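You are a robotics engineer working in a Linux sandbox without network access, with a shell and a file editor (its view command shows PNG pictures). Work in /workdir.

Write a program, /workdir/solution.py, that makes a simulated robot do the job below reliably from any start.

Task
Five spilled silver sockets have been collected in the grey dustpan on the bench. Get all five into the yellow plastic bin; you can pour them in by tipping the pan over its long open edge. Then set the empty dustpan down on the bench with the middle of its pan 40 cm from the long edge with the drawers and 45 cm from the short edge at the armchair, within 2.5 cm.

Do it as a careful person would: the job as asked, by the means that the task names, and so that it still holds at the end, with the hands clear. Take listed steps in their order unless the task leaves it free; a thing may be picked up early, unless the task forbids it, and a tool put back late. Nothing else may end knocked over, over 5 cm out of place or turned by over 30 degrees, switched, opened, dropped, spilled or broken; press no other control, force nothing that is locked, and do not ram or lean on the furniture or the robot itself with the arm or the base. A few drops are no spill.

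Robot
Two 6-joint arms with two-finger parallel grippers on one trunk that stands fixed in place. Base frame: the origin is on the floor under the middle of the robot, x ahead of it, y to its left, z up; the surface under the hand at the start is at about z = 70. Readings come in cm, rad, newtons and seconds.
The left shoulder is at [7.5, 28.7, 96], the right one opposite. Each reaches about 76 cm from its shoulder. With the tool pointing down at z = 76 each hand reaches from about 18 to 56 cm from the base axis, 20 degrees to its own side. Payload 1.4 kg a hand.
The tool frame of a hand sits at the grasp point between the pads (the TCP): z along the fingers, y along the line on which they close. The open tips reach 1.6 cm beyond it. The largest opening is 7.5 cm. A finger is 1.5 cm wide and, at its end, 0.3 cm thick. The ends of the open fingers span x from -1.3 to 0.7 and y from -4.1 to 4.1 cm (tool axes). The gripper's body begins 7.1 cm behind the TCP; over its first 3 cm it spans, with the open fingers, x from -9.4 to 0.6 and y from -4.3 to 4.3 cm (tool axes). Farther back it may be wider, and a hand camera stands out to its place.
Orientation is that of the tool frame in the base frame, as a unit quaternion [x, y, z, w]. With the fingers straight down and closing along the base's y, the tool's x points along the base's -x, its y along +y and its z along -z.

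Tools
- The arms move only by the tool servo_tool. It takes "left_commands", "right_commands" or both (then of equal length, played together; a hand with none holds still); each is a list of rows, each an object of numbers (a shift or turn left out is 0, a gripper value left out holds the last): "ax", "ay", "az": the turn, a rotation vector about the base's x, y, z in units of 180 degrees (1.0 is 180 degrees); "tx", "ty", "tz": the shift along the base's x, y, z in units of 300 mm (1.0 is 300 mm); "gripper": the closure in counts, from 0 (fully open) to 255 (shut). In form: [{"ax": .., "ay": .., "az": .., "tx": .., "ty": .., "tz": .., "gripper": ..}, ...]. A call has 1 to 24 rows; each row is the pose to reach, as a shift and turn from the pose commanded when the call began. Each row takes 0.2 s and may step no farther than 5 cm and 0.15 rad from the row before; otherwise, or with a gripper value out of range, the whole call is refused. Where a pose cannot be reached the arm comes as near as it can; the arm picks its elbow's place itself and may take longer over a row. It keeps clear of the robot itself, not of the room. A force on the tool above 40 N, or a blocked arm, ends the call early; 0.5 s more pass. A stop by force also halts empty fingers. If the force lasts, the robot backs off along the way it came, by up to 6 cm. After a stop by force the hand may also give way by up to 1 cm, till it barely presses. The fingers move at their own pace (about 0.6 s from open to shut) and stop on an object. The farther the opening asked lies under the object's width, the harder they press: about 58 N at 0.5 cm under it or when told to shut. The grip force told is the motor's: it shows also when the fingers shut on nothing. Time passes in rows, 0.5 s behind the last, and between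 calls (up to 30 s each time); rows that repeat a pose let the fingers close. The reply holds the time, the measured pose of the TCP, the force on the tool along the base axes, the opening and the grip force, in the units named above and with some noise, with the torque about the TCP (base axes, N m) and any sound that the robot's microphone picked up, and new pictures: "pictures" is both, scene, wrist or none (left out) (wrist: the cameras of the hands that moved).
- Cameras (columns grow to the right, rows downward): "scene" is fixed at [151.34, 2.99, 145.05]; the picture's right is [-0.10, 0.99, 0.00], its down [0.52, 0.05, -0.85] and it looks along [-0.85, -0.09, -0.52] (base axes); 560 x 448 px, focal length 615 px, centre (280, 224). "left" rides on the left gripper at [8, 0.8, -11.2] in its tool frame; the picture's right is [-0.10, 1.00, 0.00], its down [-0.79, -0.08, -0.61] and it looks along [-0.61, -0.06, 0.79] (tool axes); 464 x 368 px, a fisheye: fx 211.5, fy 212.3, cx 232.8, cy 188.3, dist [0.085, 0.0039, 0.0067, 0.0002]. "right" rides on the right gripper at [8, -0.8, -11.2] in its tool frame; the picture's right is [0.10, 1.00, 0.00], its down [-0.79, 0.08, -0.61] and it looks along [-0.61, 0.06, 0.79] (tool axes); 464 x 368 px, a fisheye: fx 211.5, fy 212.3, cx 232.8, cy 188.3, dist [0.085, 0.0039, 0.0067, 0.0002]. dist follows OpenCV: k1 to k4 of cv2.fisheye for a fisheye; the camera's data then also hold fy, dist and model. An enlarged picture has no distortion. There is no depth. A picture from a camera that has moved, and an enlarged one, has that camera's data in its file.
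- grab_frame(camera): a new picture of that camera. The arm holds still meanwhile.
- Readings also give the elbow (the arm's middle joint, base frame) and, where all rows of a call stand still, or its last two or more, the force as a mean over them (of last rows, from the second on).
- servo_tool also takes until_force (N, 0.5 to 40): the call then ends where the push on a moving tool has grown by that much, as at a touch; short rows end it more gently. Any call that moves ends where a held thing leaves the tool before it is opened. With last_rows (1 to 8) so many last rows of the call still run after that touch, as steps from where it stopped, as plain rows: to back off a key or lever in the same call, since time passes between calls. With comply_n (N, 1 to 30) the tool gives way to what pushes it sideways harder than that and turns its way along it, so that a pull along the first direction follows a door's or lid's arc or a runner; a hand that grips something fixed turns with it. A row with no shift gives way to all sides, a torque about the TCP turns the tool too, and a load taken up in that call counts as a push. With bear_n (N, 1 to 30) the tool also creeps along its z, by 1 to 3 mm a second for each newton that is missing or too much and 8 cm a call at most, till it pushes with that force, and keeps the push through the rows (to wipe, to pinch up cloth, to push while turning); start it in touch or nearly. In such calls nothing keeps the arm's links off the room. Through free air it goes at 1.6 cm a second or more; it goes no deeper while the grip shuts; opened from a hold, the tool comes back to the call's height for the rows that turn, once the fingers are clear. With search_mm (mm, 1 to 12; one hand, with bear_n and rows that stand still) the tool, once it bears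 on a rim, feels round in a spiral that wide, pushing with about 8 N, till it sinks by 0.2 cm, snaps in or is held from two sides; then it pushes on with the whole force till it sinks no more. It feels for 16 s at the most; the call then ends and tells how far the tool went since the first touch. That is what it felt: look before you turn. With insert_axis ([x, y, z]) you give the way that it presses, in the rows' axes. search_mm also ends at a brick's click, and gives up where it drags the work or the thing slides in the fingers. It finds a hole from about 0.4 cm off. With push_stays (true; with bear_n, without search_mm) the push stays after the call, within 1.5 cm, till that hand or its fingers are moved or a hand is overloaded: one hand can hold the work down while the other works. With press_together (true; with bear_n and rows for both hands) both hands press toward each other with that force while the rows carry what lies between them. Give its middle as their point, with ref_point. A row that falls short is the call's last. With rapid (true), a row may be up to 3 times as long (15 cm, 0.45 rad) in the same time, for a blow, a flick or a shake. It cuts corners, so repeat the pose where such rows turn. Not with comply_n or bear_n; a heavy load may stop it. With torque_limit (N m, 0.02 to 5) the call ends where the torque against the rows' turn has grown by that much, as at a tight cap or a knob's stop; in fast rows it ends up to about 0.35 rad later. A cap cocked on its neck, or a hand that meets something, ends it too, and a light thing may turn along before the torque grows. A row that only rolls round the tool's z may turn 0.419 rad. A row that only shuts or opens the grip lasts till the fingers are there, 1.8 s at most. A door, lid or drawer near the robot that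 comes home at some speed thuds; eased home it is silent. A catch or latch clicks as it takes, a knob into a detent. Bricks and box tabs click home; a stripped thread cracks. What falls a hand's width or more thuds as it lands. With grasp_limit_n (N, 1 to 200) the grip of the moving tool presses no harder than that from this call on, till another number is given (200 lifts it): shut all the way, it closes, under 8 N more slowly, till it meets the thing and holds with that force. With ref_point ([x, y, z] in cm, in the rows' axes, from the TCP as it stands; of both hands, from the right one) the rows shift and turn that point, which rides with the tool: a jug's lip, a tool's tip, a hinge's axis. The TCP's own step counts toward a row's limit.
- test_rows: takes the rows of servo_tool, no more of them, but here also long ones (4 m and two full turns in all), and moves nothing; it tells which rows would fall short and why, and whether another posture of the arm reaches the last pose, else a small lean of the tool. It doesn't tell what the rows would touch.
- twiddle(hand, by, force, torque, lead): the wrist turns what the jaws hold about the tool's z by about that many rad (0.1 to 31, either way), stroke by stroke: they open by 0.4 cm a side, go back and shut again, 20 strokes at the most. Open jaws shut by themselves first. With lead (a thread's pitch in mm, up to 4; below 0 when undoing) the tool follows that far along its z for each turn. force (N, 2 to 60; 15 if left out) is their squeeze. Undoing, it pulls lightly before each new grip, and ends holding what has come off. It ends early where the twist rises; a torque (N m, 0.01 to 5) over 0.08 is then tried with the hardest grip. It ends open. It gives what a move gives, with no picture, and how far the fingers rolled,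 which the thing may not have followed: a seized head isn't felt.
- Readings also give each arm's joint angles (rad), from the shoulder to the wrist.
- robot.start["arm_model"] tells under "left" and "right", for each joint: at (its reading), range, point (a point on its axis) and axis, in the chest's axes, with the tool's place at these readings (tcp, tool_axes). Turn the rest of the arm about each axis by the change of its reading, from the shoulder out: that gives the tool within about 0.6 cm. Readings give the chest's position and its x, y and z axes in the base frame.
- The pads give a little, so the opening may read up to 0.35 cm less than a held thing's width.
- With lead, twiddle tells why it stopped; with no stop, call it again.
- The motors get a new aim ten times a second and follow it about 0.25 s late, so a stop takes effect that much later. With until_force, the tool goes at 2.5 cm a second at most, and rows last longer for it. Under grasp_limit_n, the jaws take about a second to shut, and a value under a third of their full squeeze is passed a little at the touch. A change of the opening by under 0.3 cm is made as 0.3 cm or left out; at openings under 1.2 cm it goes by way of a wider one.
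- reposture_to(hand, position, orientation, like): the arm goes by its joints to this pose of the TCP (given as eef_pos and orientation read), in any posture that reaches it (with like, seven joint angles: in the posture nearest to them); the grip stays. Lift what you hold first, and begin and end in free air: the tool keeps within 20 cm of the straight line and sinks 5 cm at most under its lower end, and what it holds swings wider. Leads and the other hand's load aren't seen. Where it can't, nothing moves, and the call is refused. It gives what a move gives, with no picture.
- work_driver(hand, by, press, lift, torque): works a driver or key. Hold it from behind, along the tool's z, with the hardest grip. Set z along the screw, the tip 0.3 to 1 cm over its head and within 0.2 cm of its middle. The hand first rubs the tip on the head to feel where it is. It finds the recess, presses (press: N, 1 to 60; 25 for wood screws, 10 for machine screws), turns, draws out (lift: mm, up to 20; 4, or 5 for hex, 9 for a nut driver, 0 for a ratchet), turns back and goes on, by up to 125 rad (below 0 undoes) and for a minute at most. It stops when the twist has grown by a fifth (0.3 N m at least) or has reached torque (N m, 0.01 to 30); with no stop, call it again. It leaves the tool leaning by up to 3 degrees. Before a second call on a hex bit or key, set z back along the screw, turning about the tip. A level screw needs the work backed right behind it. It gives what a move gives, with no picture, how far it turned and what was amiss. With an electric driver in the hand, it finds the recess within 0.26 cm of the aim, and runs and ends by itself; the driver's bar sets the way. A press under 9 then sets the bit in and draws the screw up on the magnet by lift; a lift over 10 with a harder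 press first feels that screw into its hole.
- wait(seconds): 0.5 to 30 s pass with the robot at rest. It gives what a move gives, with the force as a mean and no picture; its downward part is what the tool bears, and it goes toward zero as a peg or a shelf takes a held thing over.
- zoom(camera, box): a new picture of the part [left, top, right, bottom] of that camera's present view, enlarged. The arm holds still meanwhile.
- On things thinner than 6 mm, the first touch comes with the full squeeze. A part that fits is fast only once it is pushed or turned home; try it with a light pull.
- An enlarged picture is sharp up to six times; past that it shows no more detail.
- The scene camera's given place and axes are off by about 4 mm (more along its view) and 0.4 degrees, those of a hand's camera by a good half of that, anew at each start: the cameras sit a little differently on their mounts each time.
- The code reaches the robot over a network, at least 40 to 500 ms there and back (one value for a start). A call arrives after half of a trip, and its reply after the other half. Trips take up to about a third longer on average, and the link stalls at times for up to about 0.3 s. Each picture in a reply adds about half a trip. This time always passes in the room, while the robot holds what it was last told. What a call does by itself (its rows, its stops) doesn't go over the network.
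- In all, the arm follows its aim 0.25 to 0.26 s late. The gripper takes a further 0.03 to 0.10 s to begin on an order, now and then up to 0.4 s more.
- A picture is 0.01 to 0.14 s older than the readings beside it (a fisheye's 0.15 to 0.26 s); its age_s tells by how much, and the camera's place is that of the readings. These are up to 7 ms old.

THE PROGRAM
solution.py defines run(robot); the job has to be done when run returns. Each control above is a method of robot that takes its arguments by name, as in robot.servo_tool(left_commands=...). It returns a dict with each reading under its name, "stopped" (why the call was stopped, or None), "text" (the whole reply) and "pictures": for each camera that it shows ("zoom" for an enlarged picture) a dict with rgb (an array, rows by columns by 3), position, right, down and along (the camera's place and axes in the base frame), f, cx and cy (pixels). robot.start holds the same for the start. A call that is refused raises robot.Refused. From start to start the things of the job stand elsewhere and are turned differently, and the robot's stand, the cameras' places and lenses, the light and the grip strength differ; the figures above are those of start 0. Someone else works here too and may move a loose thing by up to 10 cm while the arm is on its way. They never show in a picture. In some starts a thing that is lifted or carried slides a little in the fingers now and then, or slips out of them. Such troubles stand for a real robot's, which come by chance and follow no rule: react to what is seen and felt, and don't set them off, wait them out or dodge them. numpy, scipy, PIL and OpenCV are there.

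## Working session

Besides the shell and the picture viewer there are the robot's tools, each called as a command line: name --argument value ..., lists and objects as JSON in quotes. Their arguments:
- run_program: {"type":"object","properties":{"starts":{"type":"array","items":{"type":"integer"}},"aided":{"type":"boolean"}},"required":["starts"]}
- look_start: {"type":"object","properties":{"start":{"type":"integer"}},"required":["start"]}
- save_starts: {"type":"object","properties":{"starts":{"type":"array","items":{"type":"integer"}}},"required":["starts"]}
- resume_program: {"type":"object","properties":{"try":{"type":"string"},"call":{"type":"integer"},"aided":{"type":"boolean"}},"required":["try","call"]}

Start 0 reads:
clock: 0.0
left_eef_pos: [25.12, 10.84, 101.51]
left_orientation: [0.001, 1.0, 0.006, -0.002]
left_force: [0.3, 0.1, 0.1]
left_moment: [-0.04, 0.0, 0.02]
left_opening: 7.5
left_gripper_force: 0.2
left_joint angles: [0.688, 0.136, 0.0, 1.541, 1.475, 1.578, 0.686]
left_elbow: [10.28, 26.42, 122.21]
right_eef_pos: [26.42, -7.26, 101.65]
right_orientation: [-0.001, 1.0, 0.001, 0.005]
right_force: [-0.6, 0.2, -0.3]
right_moment: [0.01, -0.02, 0.0]
right_opening: 7.5
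right_gripper_force: 0.0
right_joint angles: [0.744, 0.253, 0.0, 1.393, 1.489, 1.576, 0.742]
right_elbow: [12.3, -24.2, 121.61]
chest position: [0.0, 0.0, 96.0]
chest axes: [[1.0, 0.0004, 0.0], [-0.0004, 1.0, 0.0], [0.0, 0.0, 1.0]]
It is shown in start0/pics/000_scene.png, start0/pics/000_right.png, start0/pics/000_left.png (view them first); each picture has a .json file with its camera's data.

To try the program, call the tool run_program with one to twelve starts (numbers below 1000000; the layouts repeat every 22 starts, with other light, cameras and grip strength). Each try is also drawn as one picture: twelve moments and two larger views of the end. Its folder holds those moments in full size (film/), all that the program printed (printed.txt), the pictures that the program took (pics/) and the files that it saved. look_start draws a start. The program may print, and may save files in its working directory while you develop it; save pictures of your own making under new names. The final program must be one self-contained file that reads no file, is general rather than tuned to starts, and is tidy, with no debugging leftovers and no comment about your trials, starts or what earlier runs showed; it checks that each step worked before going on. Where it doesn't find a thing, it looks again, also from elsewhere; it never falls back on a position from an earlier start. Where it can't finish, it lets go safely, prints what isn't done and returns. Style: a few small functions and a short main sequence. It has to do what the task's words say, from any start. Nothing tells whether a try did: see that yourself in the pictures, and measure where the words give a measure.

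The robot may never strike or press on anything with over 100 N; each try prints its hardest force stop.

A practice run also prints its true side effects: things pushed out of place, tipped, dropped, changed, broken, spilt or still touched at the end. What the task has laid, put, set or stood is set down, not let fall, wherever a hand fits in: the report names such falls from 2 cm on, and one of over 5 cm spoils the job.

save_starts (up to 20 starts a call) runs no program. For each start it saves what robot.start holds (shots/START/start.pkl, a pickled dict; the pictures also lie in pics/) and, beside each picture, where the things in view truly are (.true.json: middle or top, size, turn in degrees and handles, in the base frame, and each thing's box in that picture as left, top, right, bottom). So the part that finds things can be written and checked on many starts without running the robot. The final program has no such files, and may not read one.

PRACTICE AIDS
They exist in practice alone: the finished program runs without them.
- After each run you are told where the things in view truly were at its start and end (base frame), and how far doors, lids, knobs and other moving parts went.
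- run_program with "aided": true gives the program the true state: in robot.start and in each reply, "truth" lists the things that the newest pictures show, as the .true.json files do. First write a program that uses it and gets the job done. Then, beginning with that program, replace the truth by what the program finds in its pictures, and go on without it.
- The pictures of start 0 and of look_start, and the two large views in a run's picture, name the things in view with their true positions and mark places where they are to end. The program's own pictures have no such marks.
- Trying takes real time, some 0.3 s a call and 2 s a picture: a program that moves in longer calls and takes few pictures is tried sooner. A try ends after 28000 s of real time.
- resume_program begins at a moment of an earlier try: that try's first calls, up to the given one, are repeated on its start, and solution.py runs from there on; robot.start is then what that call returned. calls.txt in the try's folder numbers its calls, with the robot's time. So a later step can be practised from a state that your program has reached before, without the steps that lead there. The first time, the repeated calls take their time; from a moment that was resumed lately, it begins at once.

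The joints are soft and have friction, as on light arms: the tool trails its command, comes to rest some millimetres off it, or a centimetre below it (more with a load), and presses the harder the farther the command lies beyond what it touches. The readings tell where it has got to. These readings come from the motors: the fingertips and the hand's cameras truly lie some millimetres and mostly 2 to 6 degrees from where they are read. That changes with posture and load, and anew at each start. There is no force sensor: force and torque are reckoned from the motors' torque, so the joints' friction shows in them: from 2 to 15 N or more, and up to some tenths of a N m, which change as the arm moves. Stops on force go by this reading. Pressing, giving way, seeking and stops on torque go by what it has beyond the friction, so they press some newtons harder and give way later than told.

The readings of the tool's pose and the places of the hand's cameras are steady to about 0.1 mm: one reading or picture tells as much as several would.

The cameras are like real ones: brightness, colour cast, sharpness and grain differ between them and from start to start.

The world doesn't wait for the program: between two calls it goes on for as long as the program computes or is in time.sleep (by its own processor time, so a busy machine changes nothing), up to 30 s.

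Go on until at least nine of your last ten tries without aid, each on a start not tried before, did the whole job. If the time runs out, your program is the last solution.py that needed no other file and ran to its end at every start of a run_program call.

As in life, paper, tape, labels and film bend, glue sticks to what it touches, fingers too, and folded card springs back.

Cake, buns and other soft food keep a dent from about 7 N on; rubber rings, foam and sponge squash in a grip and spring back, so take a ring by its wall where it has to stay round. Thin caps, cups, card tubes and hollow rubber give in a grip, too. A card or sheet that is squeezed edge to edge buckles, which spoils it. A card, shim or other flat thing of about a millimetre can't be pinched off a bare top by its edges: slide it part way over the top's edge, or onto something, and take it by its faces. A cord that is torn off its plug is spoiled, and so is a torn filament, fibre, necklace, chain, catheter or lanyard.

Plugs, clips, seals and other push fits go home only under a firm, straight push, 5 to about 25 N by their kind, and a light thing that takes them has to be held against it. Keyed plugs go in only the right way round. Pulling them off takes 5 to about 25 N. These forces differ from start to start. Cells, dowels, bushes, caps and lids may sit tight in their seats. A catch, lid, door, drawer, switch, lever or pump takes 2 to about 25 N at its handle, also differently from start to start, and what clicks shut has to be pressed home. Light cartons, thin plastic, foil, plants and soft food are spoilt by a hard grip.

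```bash
cd /workdir; ls -laR . | head -50; cat start0/pics/*.json; nproc; free -g; python3 -c "import cv2, scipy, numpy; print(cv2.__version__, scipy.__version__, numpy.__version__)"
```

```text
.:
total 16
drwxr-xr-x  4 agent agent 4096 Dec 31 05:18 .
drwxr-xr-x 22 root  root  4096 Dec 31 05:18 ..
drwxr-xr-x  2 agent agent 4096 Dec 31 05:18 pics
drwxr-xr-x  3 agent agent 4096 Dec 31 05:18 start0

./pics:
total 8
drwxr-xr-x 2 agent agent 4096 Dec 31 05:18 .
drwxr-xr-x 4 agent agent 4096 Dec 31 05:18 ..

./start0:
total 12
drwxr-xr-x 3 agent agent 4096 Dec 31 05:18 .
drwxr-xr-x 4 agent agent 4096 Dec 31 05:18 ..
drwxr-xr-x 2 agent agent 4096 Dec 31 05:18 pics

./start0/pics:
total 848
drwxr-xr-x 2 agent agent   4096 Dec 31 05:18 .
drwxr-xr-x 3 agent agent   4096 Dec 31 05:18 ..
-rw-r--r-- 1 agent agent    270 Jan  1  1970 000_left.json
-rw-r--r-- 1 agent agent 270251 Jan  1  1970 000_left.png
-rw-r--r-- 1 agent agent    268 Jan  1  1970 000_right.json
-rw-r--r-- 1 agent agent 242223 Jan  1  1970 000_right.png
-rw-r--r-- 1 agent agent    196 Jan  1  1970 000_scene.json
-rw-r--r-- 1 agent agent 331592 Jan  1  1970 000_scene.png
{"position": [17.15, 11.5, 112.74], "right": [0.0972, 0.9952, 0.0114], "down": [0.7884, -0.0841, 0.6094], "along": [0.6074, -0.0502, -0.7927], "f": 211.5, "cx": 232.8, "cy": 188.3, "fy": 212.3, "dist": [0.085, 0.0039, 0.0067, 0.0002], "model": "fisheye", "age_s": 0.209}{"position": [18.4, -8.1, 112.86], "right": [-0.1018, 0.9948, -0.0001], "down": [0.7801, 0.0799, 0.6205], "along": [0.6174, 0.063, -0.7842], "f": 211.5, "cx": 232.8, "cy": 188.3, "fy": 212.3, "dist": [0.085, 0.0039, 0.0067, 0.0002], "model": "fisheye", "age_s": 0.222}{"position": [151.34, 2.99, 145.05], "right": [-0.1048, 0.9945, 0.0], "down": [0.5184, 0.0546, -0.8534], "along": [-0.8487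, -0.0895, -0.5213], "f": 615.4, "cx": 280.0, "cy": 224.0, "age_s": 0.065}2
               total        used        free      shared  buff/cache   available
Mem:               3           0           3           0           0           3
Swap:              0           0           0
4.12.0 1.16.1 2.3.5
```

View /workdir/start0/pics/000_scene.png

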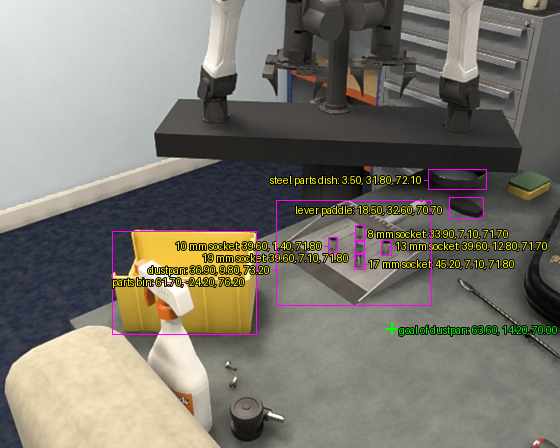

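View /workdir/start0/pics/000_right.png

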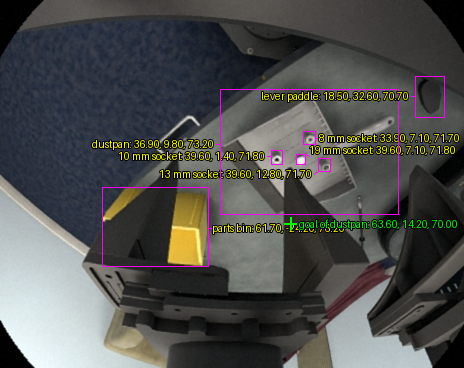

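View /workdir/start0/pics/000_left.png

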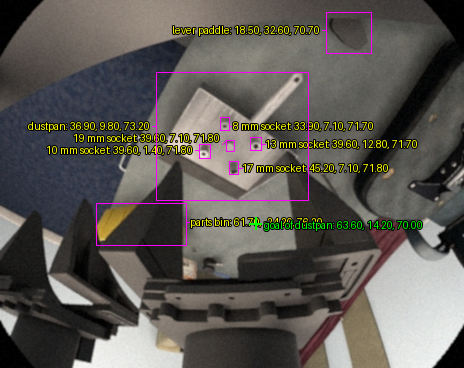

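save_starts --starts '[0,1,2,3,4,5,6,7,8,9,10,11,12,13,14,15,16,17,18,19]'

```text
shots/0: start.pkl, pics/000_scene.true.json, pics/000_right.true.json, pics/000_left.true.json
shots/1: start.pkl, pics/000_scene.true.json, pics/000_right.true.json, pics/000_left.true.json
shots/2: start.pkl, pics/000_scene.true.json, pics/000_right.true.json, pics/000_left.true.json
shots/3: start.pkl, pics/000_scene.true.json, pics/000_right.true.json, pics/000_left.true.json
shots/4: start.pkl, pics/000_scene.true.json, pics/000_right.true.json, pics/000_left.true.json
shots/5: start.pkl, pics/000_scene.true.json, pics/000_right.true.json, pics/000_left.true.json
shots/6: start.pkl, pics/000_scene.true.json, pics/000_right.true.json, pics/000_left.true.json
shots/7: start.pkl, pics/000_scene.true.json, pics/000_right.true.json, pics/000_left.true.json
shots/8: start.pkl, pics/000_scene.true.json, pics/000_right.true.json, pics/000_left.true.json
shots/9: start.pkl, pics/000_scene.true.json, pics/000_right.true.json, pics/000_left.true.json
shots/10: start.pkl, pics/000_scene.true.json, pics/000_right.true.json, pics/000_left.true.json
shots/11: start.pkl, pics/000_scene.true.json, pics/000_right.true.json, pics/000_left.true.json
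shots/12: start.pkl, pics/000_scene.true.json, pics/000_right.true.json, pics/000_left.true.json
shots/13: start.pkl, pics/000_scene.true.json, pics/000_right.true.json, pics/000_left.true.json
shots/14: start.pkl, pics/000_scene.true.json, pics/000_right.true.json, pics/000_left.true.json
shots/15: start.pkl, pics/000_scene.true.json, pics/000_right.true.json, pics/000_left.true.json
shots/16: start.pkl, pics/000_scene.true.json, pics/000_right.true.json, pics/000_left.true.json
shots/17: start.pkl, pics/000_scene.true.json, pics/000_right.true.json, pics/000_left.true.json
shots/18: start.pkl, pics/000_scene.true.json, pics/000_right.true.json, pics/000_left.true.json
shots/19: start.pkl, pics/000_scene.true.json, pics/000_right.true.json, pics/000_left.true.json
```

save_starts --starts '[20,21,22,23,24,25,26,27,28,29,30,31,32,33,34,35,36,37,38,39]'

```text
shots/20: start.pkl, pics/000_scene.true.json, pics/000_right.true.json, pics/000_left.true.json
shots/21: start.pkl, pics/000_scene.true.json, pics/000_right.true.json, pics/000_left.true.json
shots/22: start.pkl, pics/000_scene.true.json, pics/000_right.true.json, pics/000_left.true.json
shots/23: start.pkl, pics/000_scene.true.json, pics/000_right.true.json, pics/000_left.true.json
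shots/24: start.pkl, pics/000_scene.true.json, pics/000_right.true.json, pics/000_left.true.json
shots/25: start.pkl, pics/000_scene.true.json, pics/000_right.true.json, pics/000_left.true.json
shots/26: start.pkl, pics/000_scene.true.json, pics/000_right.true.json, pics/000_left.true.json
shots/27: start.pkl, pics/000_scene.true.json, pics/000_right.true.json, pics/000_left.true.json
shots/28: start.pkl, pics/000_scene.true.json, pics/000_right.true.json, pics/000_left.true.json
shots/29: start.pkl, pics/000_scene.true.json, pics/000_right.true.json, pics/000_left.true.json
shots/30: start.pkl, pics/000_scene.true.json, pics/000_right.true.json, pics/000_left.true.json
shots/31: start.pkl, pics/000_scene.true.json, pics/000_right.true.json, pics/000_left.true.json
shots/32: start.pkl, pics/000_scene.true.json, pics/000_right.true.json, pics/000_left.true.json
shots/33: start.pkl, pics/000_scene.true.json, pics/000_right.true.json, pics/000_left.true.json
shots/34: start.pkl, pics/000_scene.true.json, pics/000_right.true.json, pics/000_left.true.json
shots/35: start.pkl, pics/000_scene.true.json, pics/000_right.true.json, pics/000_left.true.json
shots/36: start.pkl, pics/000_scene.true.json, pics/000_right.true.json, pics/000_left.true.json
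shots/37: start.pkl, pics/000_scene.true.json, pics/000_right.true.json, pics/000_left.true.json
shots/38: start.pkl, pics/000_scene.true.json, pics/000_right.true.json, pics/000_left.true.json
shots/39: start.pkl, pics/000_scene.true.json, pics/000_right.true.json, pics/000_left.true.json
```

```bash
cd /workdir; ls shots/0/pics; cat shots/0/pics/000_scene.true.json; echo; python3 -c "
import pickle
d=pickle.load(open('shots/0/start.pkl','rb'))
for k,v in d.items():
    if k=='pictures':
        for c,p in v.items(): print(c,{a:(b if a!='rgb' else b.shape) for a,b in p.items()})
    else: print(k,repr(v))
"
python3 -c "
from PIL import Image, ImageDraw
import pickle
for j in range(4):
    im=Image.new('RGB',(560*3,448*2))
    for i in range(6):
        s=j*6+i
        d=pickle.load(open(f'shots/{s}/start.pkl','rb'))
        a=Image.fromarray(d['pictures']['scene']['rgb']); ImageDraw.Draw(a).text((5,5),str(s),fill='red')
        im.paste(a,(560*(i%3),448*(i//3)))
    im.save(f'pics/m{j}.png')
"
```

```text
000_left.json
000_left.png
000_left.true.json
000_right.json
000_right.png
000_right.true.json
000_scene.json
000_scene.png
000_scene.true.json
{"time_s": 0.0, "things": [{"name": "19 mm socket", "centre": [39.6, 7.1, 71.8], "size": [2.6, 2.3, 2.8], "yaw": -45.0, "tilt": 0, "foot_top_z": [70.4, 73.2], "box": [355, 241, 364, 254]}, {"name": "parts bin", "centre": [61.7, -24.2, 76.2], "size": [15.0, 23.5, 12.5], "yaw": 4.0, "tilt": 0, "foot_top_z": [70.0, 82.5], "handles": [[62.5, -35.6, 76.5]], "box": [112, 231, 256, 334]}, {"name": "17 mm socket", "centre": [45.2, 7.1, 71.8], "size": [2.4, 2.1, 2.8], "yaw": -45.0, "tilt": 0, "foot_top_z": [70.4, 73.2], "box": [354, 253, 364, 269]}, {"name": "13 mm socket", "centre": [39.6, 12.8, 71.7], "size": [1.9, 1.8, 2.8], "yaw":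 -45.0, "tilt": 0, "foot_top_z": [70.3, 73.1], "box": [381, 240, 391, 255]}, {"name": "10 mm socket", "centre": [39.6, 1.4, 71.8], "size": [1.8, 1.8, 2.8], "yaw": -45.0, "tilt": 0, "foot_top_z": [70.4, 73.2], "box": [328, 237, 337, 252]}, {"name": "8 mm socket", "centre": [33.9, 7.1, 71.7], "size": [1.8, 1.8, 2.8], "yaw": -45.0, "tilt": 0, "foot_top_z": [70.3, 73.1], "box": [355, 225, 364, 240]}, {"name": "dustpan", "centre": [36.9, 9.8, 73.2], "size": [34.3, 24.5, 6.4], "yaw": -45.0, "tilt": 0, "foot_top_z": [70.0, 76.4], "handles": [[28.5, 18.1, 74.9]], "box": [276, 200, 431, 305]}, {"name": "repair bench top", "top": [79.2, 11.3, 70.0], "size": [58.0, 46.0], "yaw": -45.0}, {"name": "lever paddle", "centre": [18.5, 32.6, 70.7], "size": [4.6, 1.4, 7.7], "yaw": -45.0, "tilt": 90, "foot_top_z": [70.0, 71.4], "box": [449, 197, 483, 218]}, {"name": "steel parts dish", "centre": [3.5, 31.8, 72.1], "size": [15.0, 14.6, 4.2], "yaw": -45.0, "tilt": 0, "foot_top_z": [70.0, 74.2], "box": [428, 169, 486, 189]}]}
stopped None
text 'clock: 0.0\nleft_eef_pos: [25.12, 10.84, 101.51]\nleft_orientation: [0.001, 1.0, 0.006, -0.002]\nleft_force: [0.3, 0.1, 0.1]\nleft_moment: [-0.04, 0.0, 0.02]\nleft_opening: 7.5\nleft_gripper_force: 0.2\nleft_joint angles: [0.688, 0.136, 0.0, 1.541, 1.475, 1.578, 0.686]\nleft_elbow: [10.28, 26.42, 122.21]\nright_eef_pos: [26.42, -7.26, 101.65]\nright_orientation: [-0.001, 1.0, 0.001, 0.005]\nright_force: [-0.6, 0.2, -0.3]\nright_moment: [0.01, -0.02, 0.0]\nright_opening: 7.5\nright_gripper_force: 0.0\nright_joint angles: [0.744, 0.253, 0.0, 1.393, 1.489, 1.576, 0.742]\nright_elbow: [12.3, -24.2, 121.61]\nchest position: [0.0, 0.0, 96.0]\nchest axes: [[1.0, 0.0004, 0.0], [-0.0004, 1.0, 0.0], [0.0, 0.0, 1.0]]'
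clock 0.0
left_eef_pos [25.12, 10.84, 101.51]
left_orientation [0.001, 1.0, 0.006, -0.002]
left_force [0.3, 0.1, 0.1]
left_moment [-0.04, 0.0, 0.02]
left_opening 7.5
left_gripper_force 0.2
left_joint angles [0.688, 0.136, 0.0, 1.541, 1.475, 1.578, 0.686]
left_elbow [10.28, 26.42, 122.21]
right_eef_pos [26.42, -7.26, 101.65]
right_orientation [-0.001, 1.0, 0.001, 0.005]
right_force [-0.6, 0.2, -0.3]
right_moment [0.01, -0.02, 0.0]
right_opening 7.5
right_gripper_force 0.0
right_joint angles [0.744, 0.253, 0.0, 1.393, 1.489, 1.576, 0.742]
right_elbow [12.3, -24.2, 121.61]
chest position [0.0, 0.0, 96.0]
chest axes [[1.0, 0.0004, 0.0], [-0.0004, 1.0, 0.0], [0.0, 0.0, 1.0]]
scene {'position': array([151.34,   2.99, 145.05]), 'right': array([-0.1048,  0.9945,  0.    ]), 'down': array([ 0.5184,  0.0546, -0.8534]), 'along': array([-0.8487, -0.0895, -0.5213]), 'f': 615.4, 'cx': 280.0, 'cy': 224.0, 'age_s': 0.065, 'rgb': (448, 560, 3)}
right {'position': array([ 18.4 ,  -8.1 , 112.86]), 'right': array([-1.018e-01,  9.948e-01, -1.000e-04]), 'down': array([0.7801, 0.0799, 0.6205]), 'along': array([ 0.6174,  0.063 , -0.7842]), 'f': 211.5, 'cx': 232.8, 'cy': 188.3, 'fy': 212.3, 'dist': array([0.085 , 0.0039, 0.0067, 0.0002]), 'model': 'fisheye', 'age_s': 0.222, 'rgb': (368, 464, 3)}
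left {'position': array([ 17.15,  11.5 , 112.74]), 'right': array([0.0972, 0.9952, 0.0114]), 'down': array([ 0.7884, -0.0841,  0.6094]), 'along': array([ 0.6074, -0.0502, -0.7927]), 'f': 211.5, 'cx': 232.8, 'cy': 188.3, 'fy': 212.3, 'dist': array([0.085 , 0.0039, 0.0067, 0.0002]), 'model': 'fisheye', 'age_s': 0.209, 'rgb': (368, 464, 3)}
arm_model {'left': {'at': [0.68818, 0.13648, 0.0, 1.54043, 1.47498, 1.5783, 0.68644], 'range': [[-2.58309, 3.01942], [-1.53589, 2.05949], [0.0, 0.0], [0.03491, 3.05433], [-1.53589, 1.53589], [0.03491, 3.10669], [-2.05949, 2.05949]], 'point': [[6.0, 30.0, -4.09], [7.54, 28.73, 0.0], [7.54, 28.73, 0.0], [10.32, 26.45, 26.15], [29.63, 10.57, 29.53], [32.62, 8.11, 22.08], [29.56, 10.66, 18.6]], 'axis': [[0.0, 0.0, -1.0], [0.6352, 0.7724, 0.0], [0.0, 0.0, 0.0], [0.6352, 0.7724, 0.0], [0.6352, 0.7724, 0.0], [0.7723, -0.6352, -0.0104], [0.0032, -0.0124, 0.9999]], 'slides': [False, False, False, False, False, False, False], 'tcp': [25.11, 10.83, 5.51], 'tool_axes': [[-1.0, 0.0019, 0.0033], [0.0019, 0.9999, 0.0124], [-0.0032, 0.0124, -0.9999]]}, 'right': {'at': [0.74316, 0.25237, 0.0, 1.39242, 1.48877, 1.57586, 0.74107], 'range': [[-2.58309, 3.01942], [-1.53589, 2.05949], [0.0, 0.0], [0.03491, 3.05433], [-1.53589, 1.53589], [0.03491, 3.10669], [-2.05949, 2.05949]], 'point': [[6.0, -30.0, -4.09], [7.47, -28.64, 0.0], [7.47, -28.64, 0.0], [12.33, -24.18, 25.56], [30.64, -7.35, 29.73], [33.6, -4.64, 22.37], [30.72, -7.31, 18.8]], 'axis': [[0.0, 0.0, 1.0], [-0.6766, 0.7363, 0.0], [0.0, 0.0, 0.0], [-0.6766, 0.7363, 0.0], [-0.6766, 0.7363, 0.0], [-0.7363, -0.6766, -0.008], [0.0093, 0.0016, -1.0]], 'slides': [False, False, False, False, False, False, False], 'tcp': [26.44, -7.29, 5.66], 'tool_axes': [[-1.0, -0.002, -0.0093], [-0.002, 1.0, 0.0016], [0.0093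, 0.0016, -1.0]]}}
```

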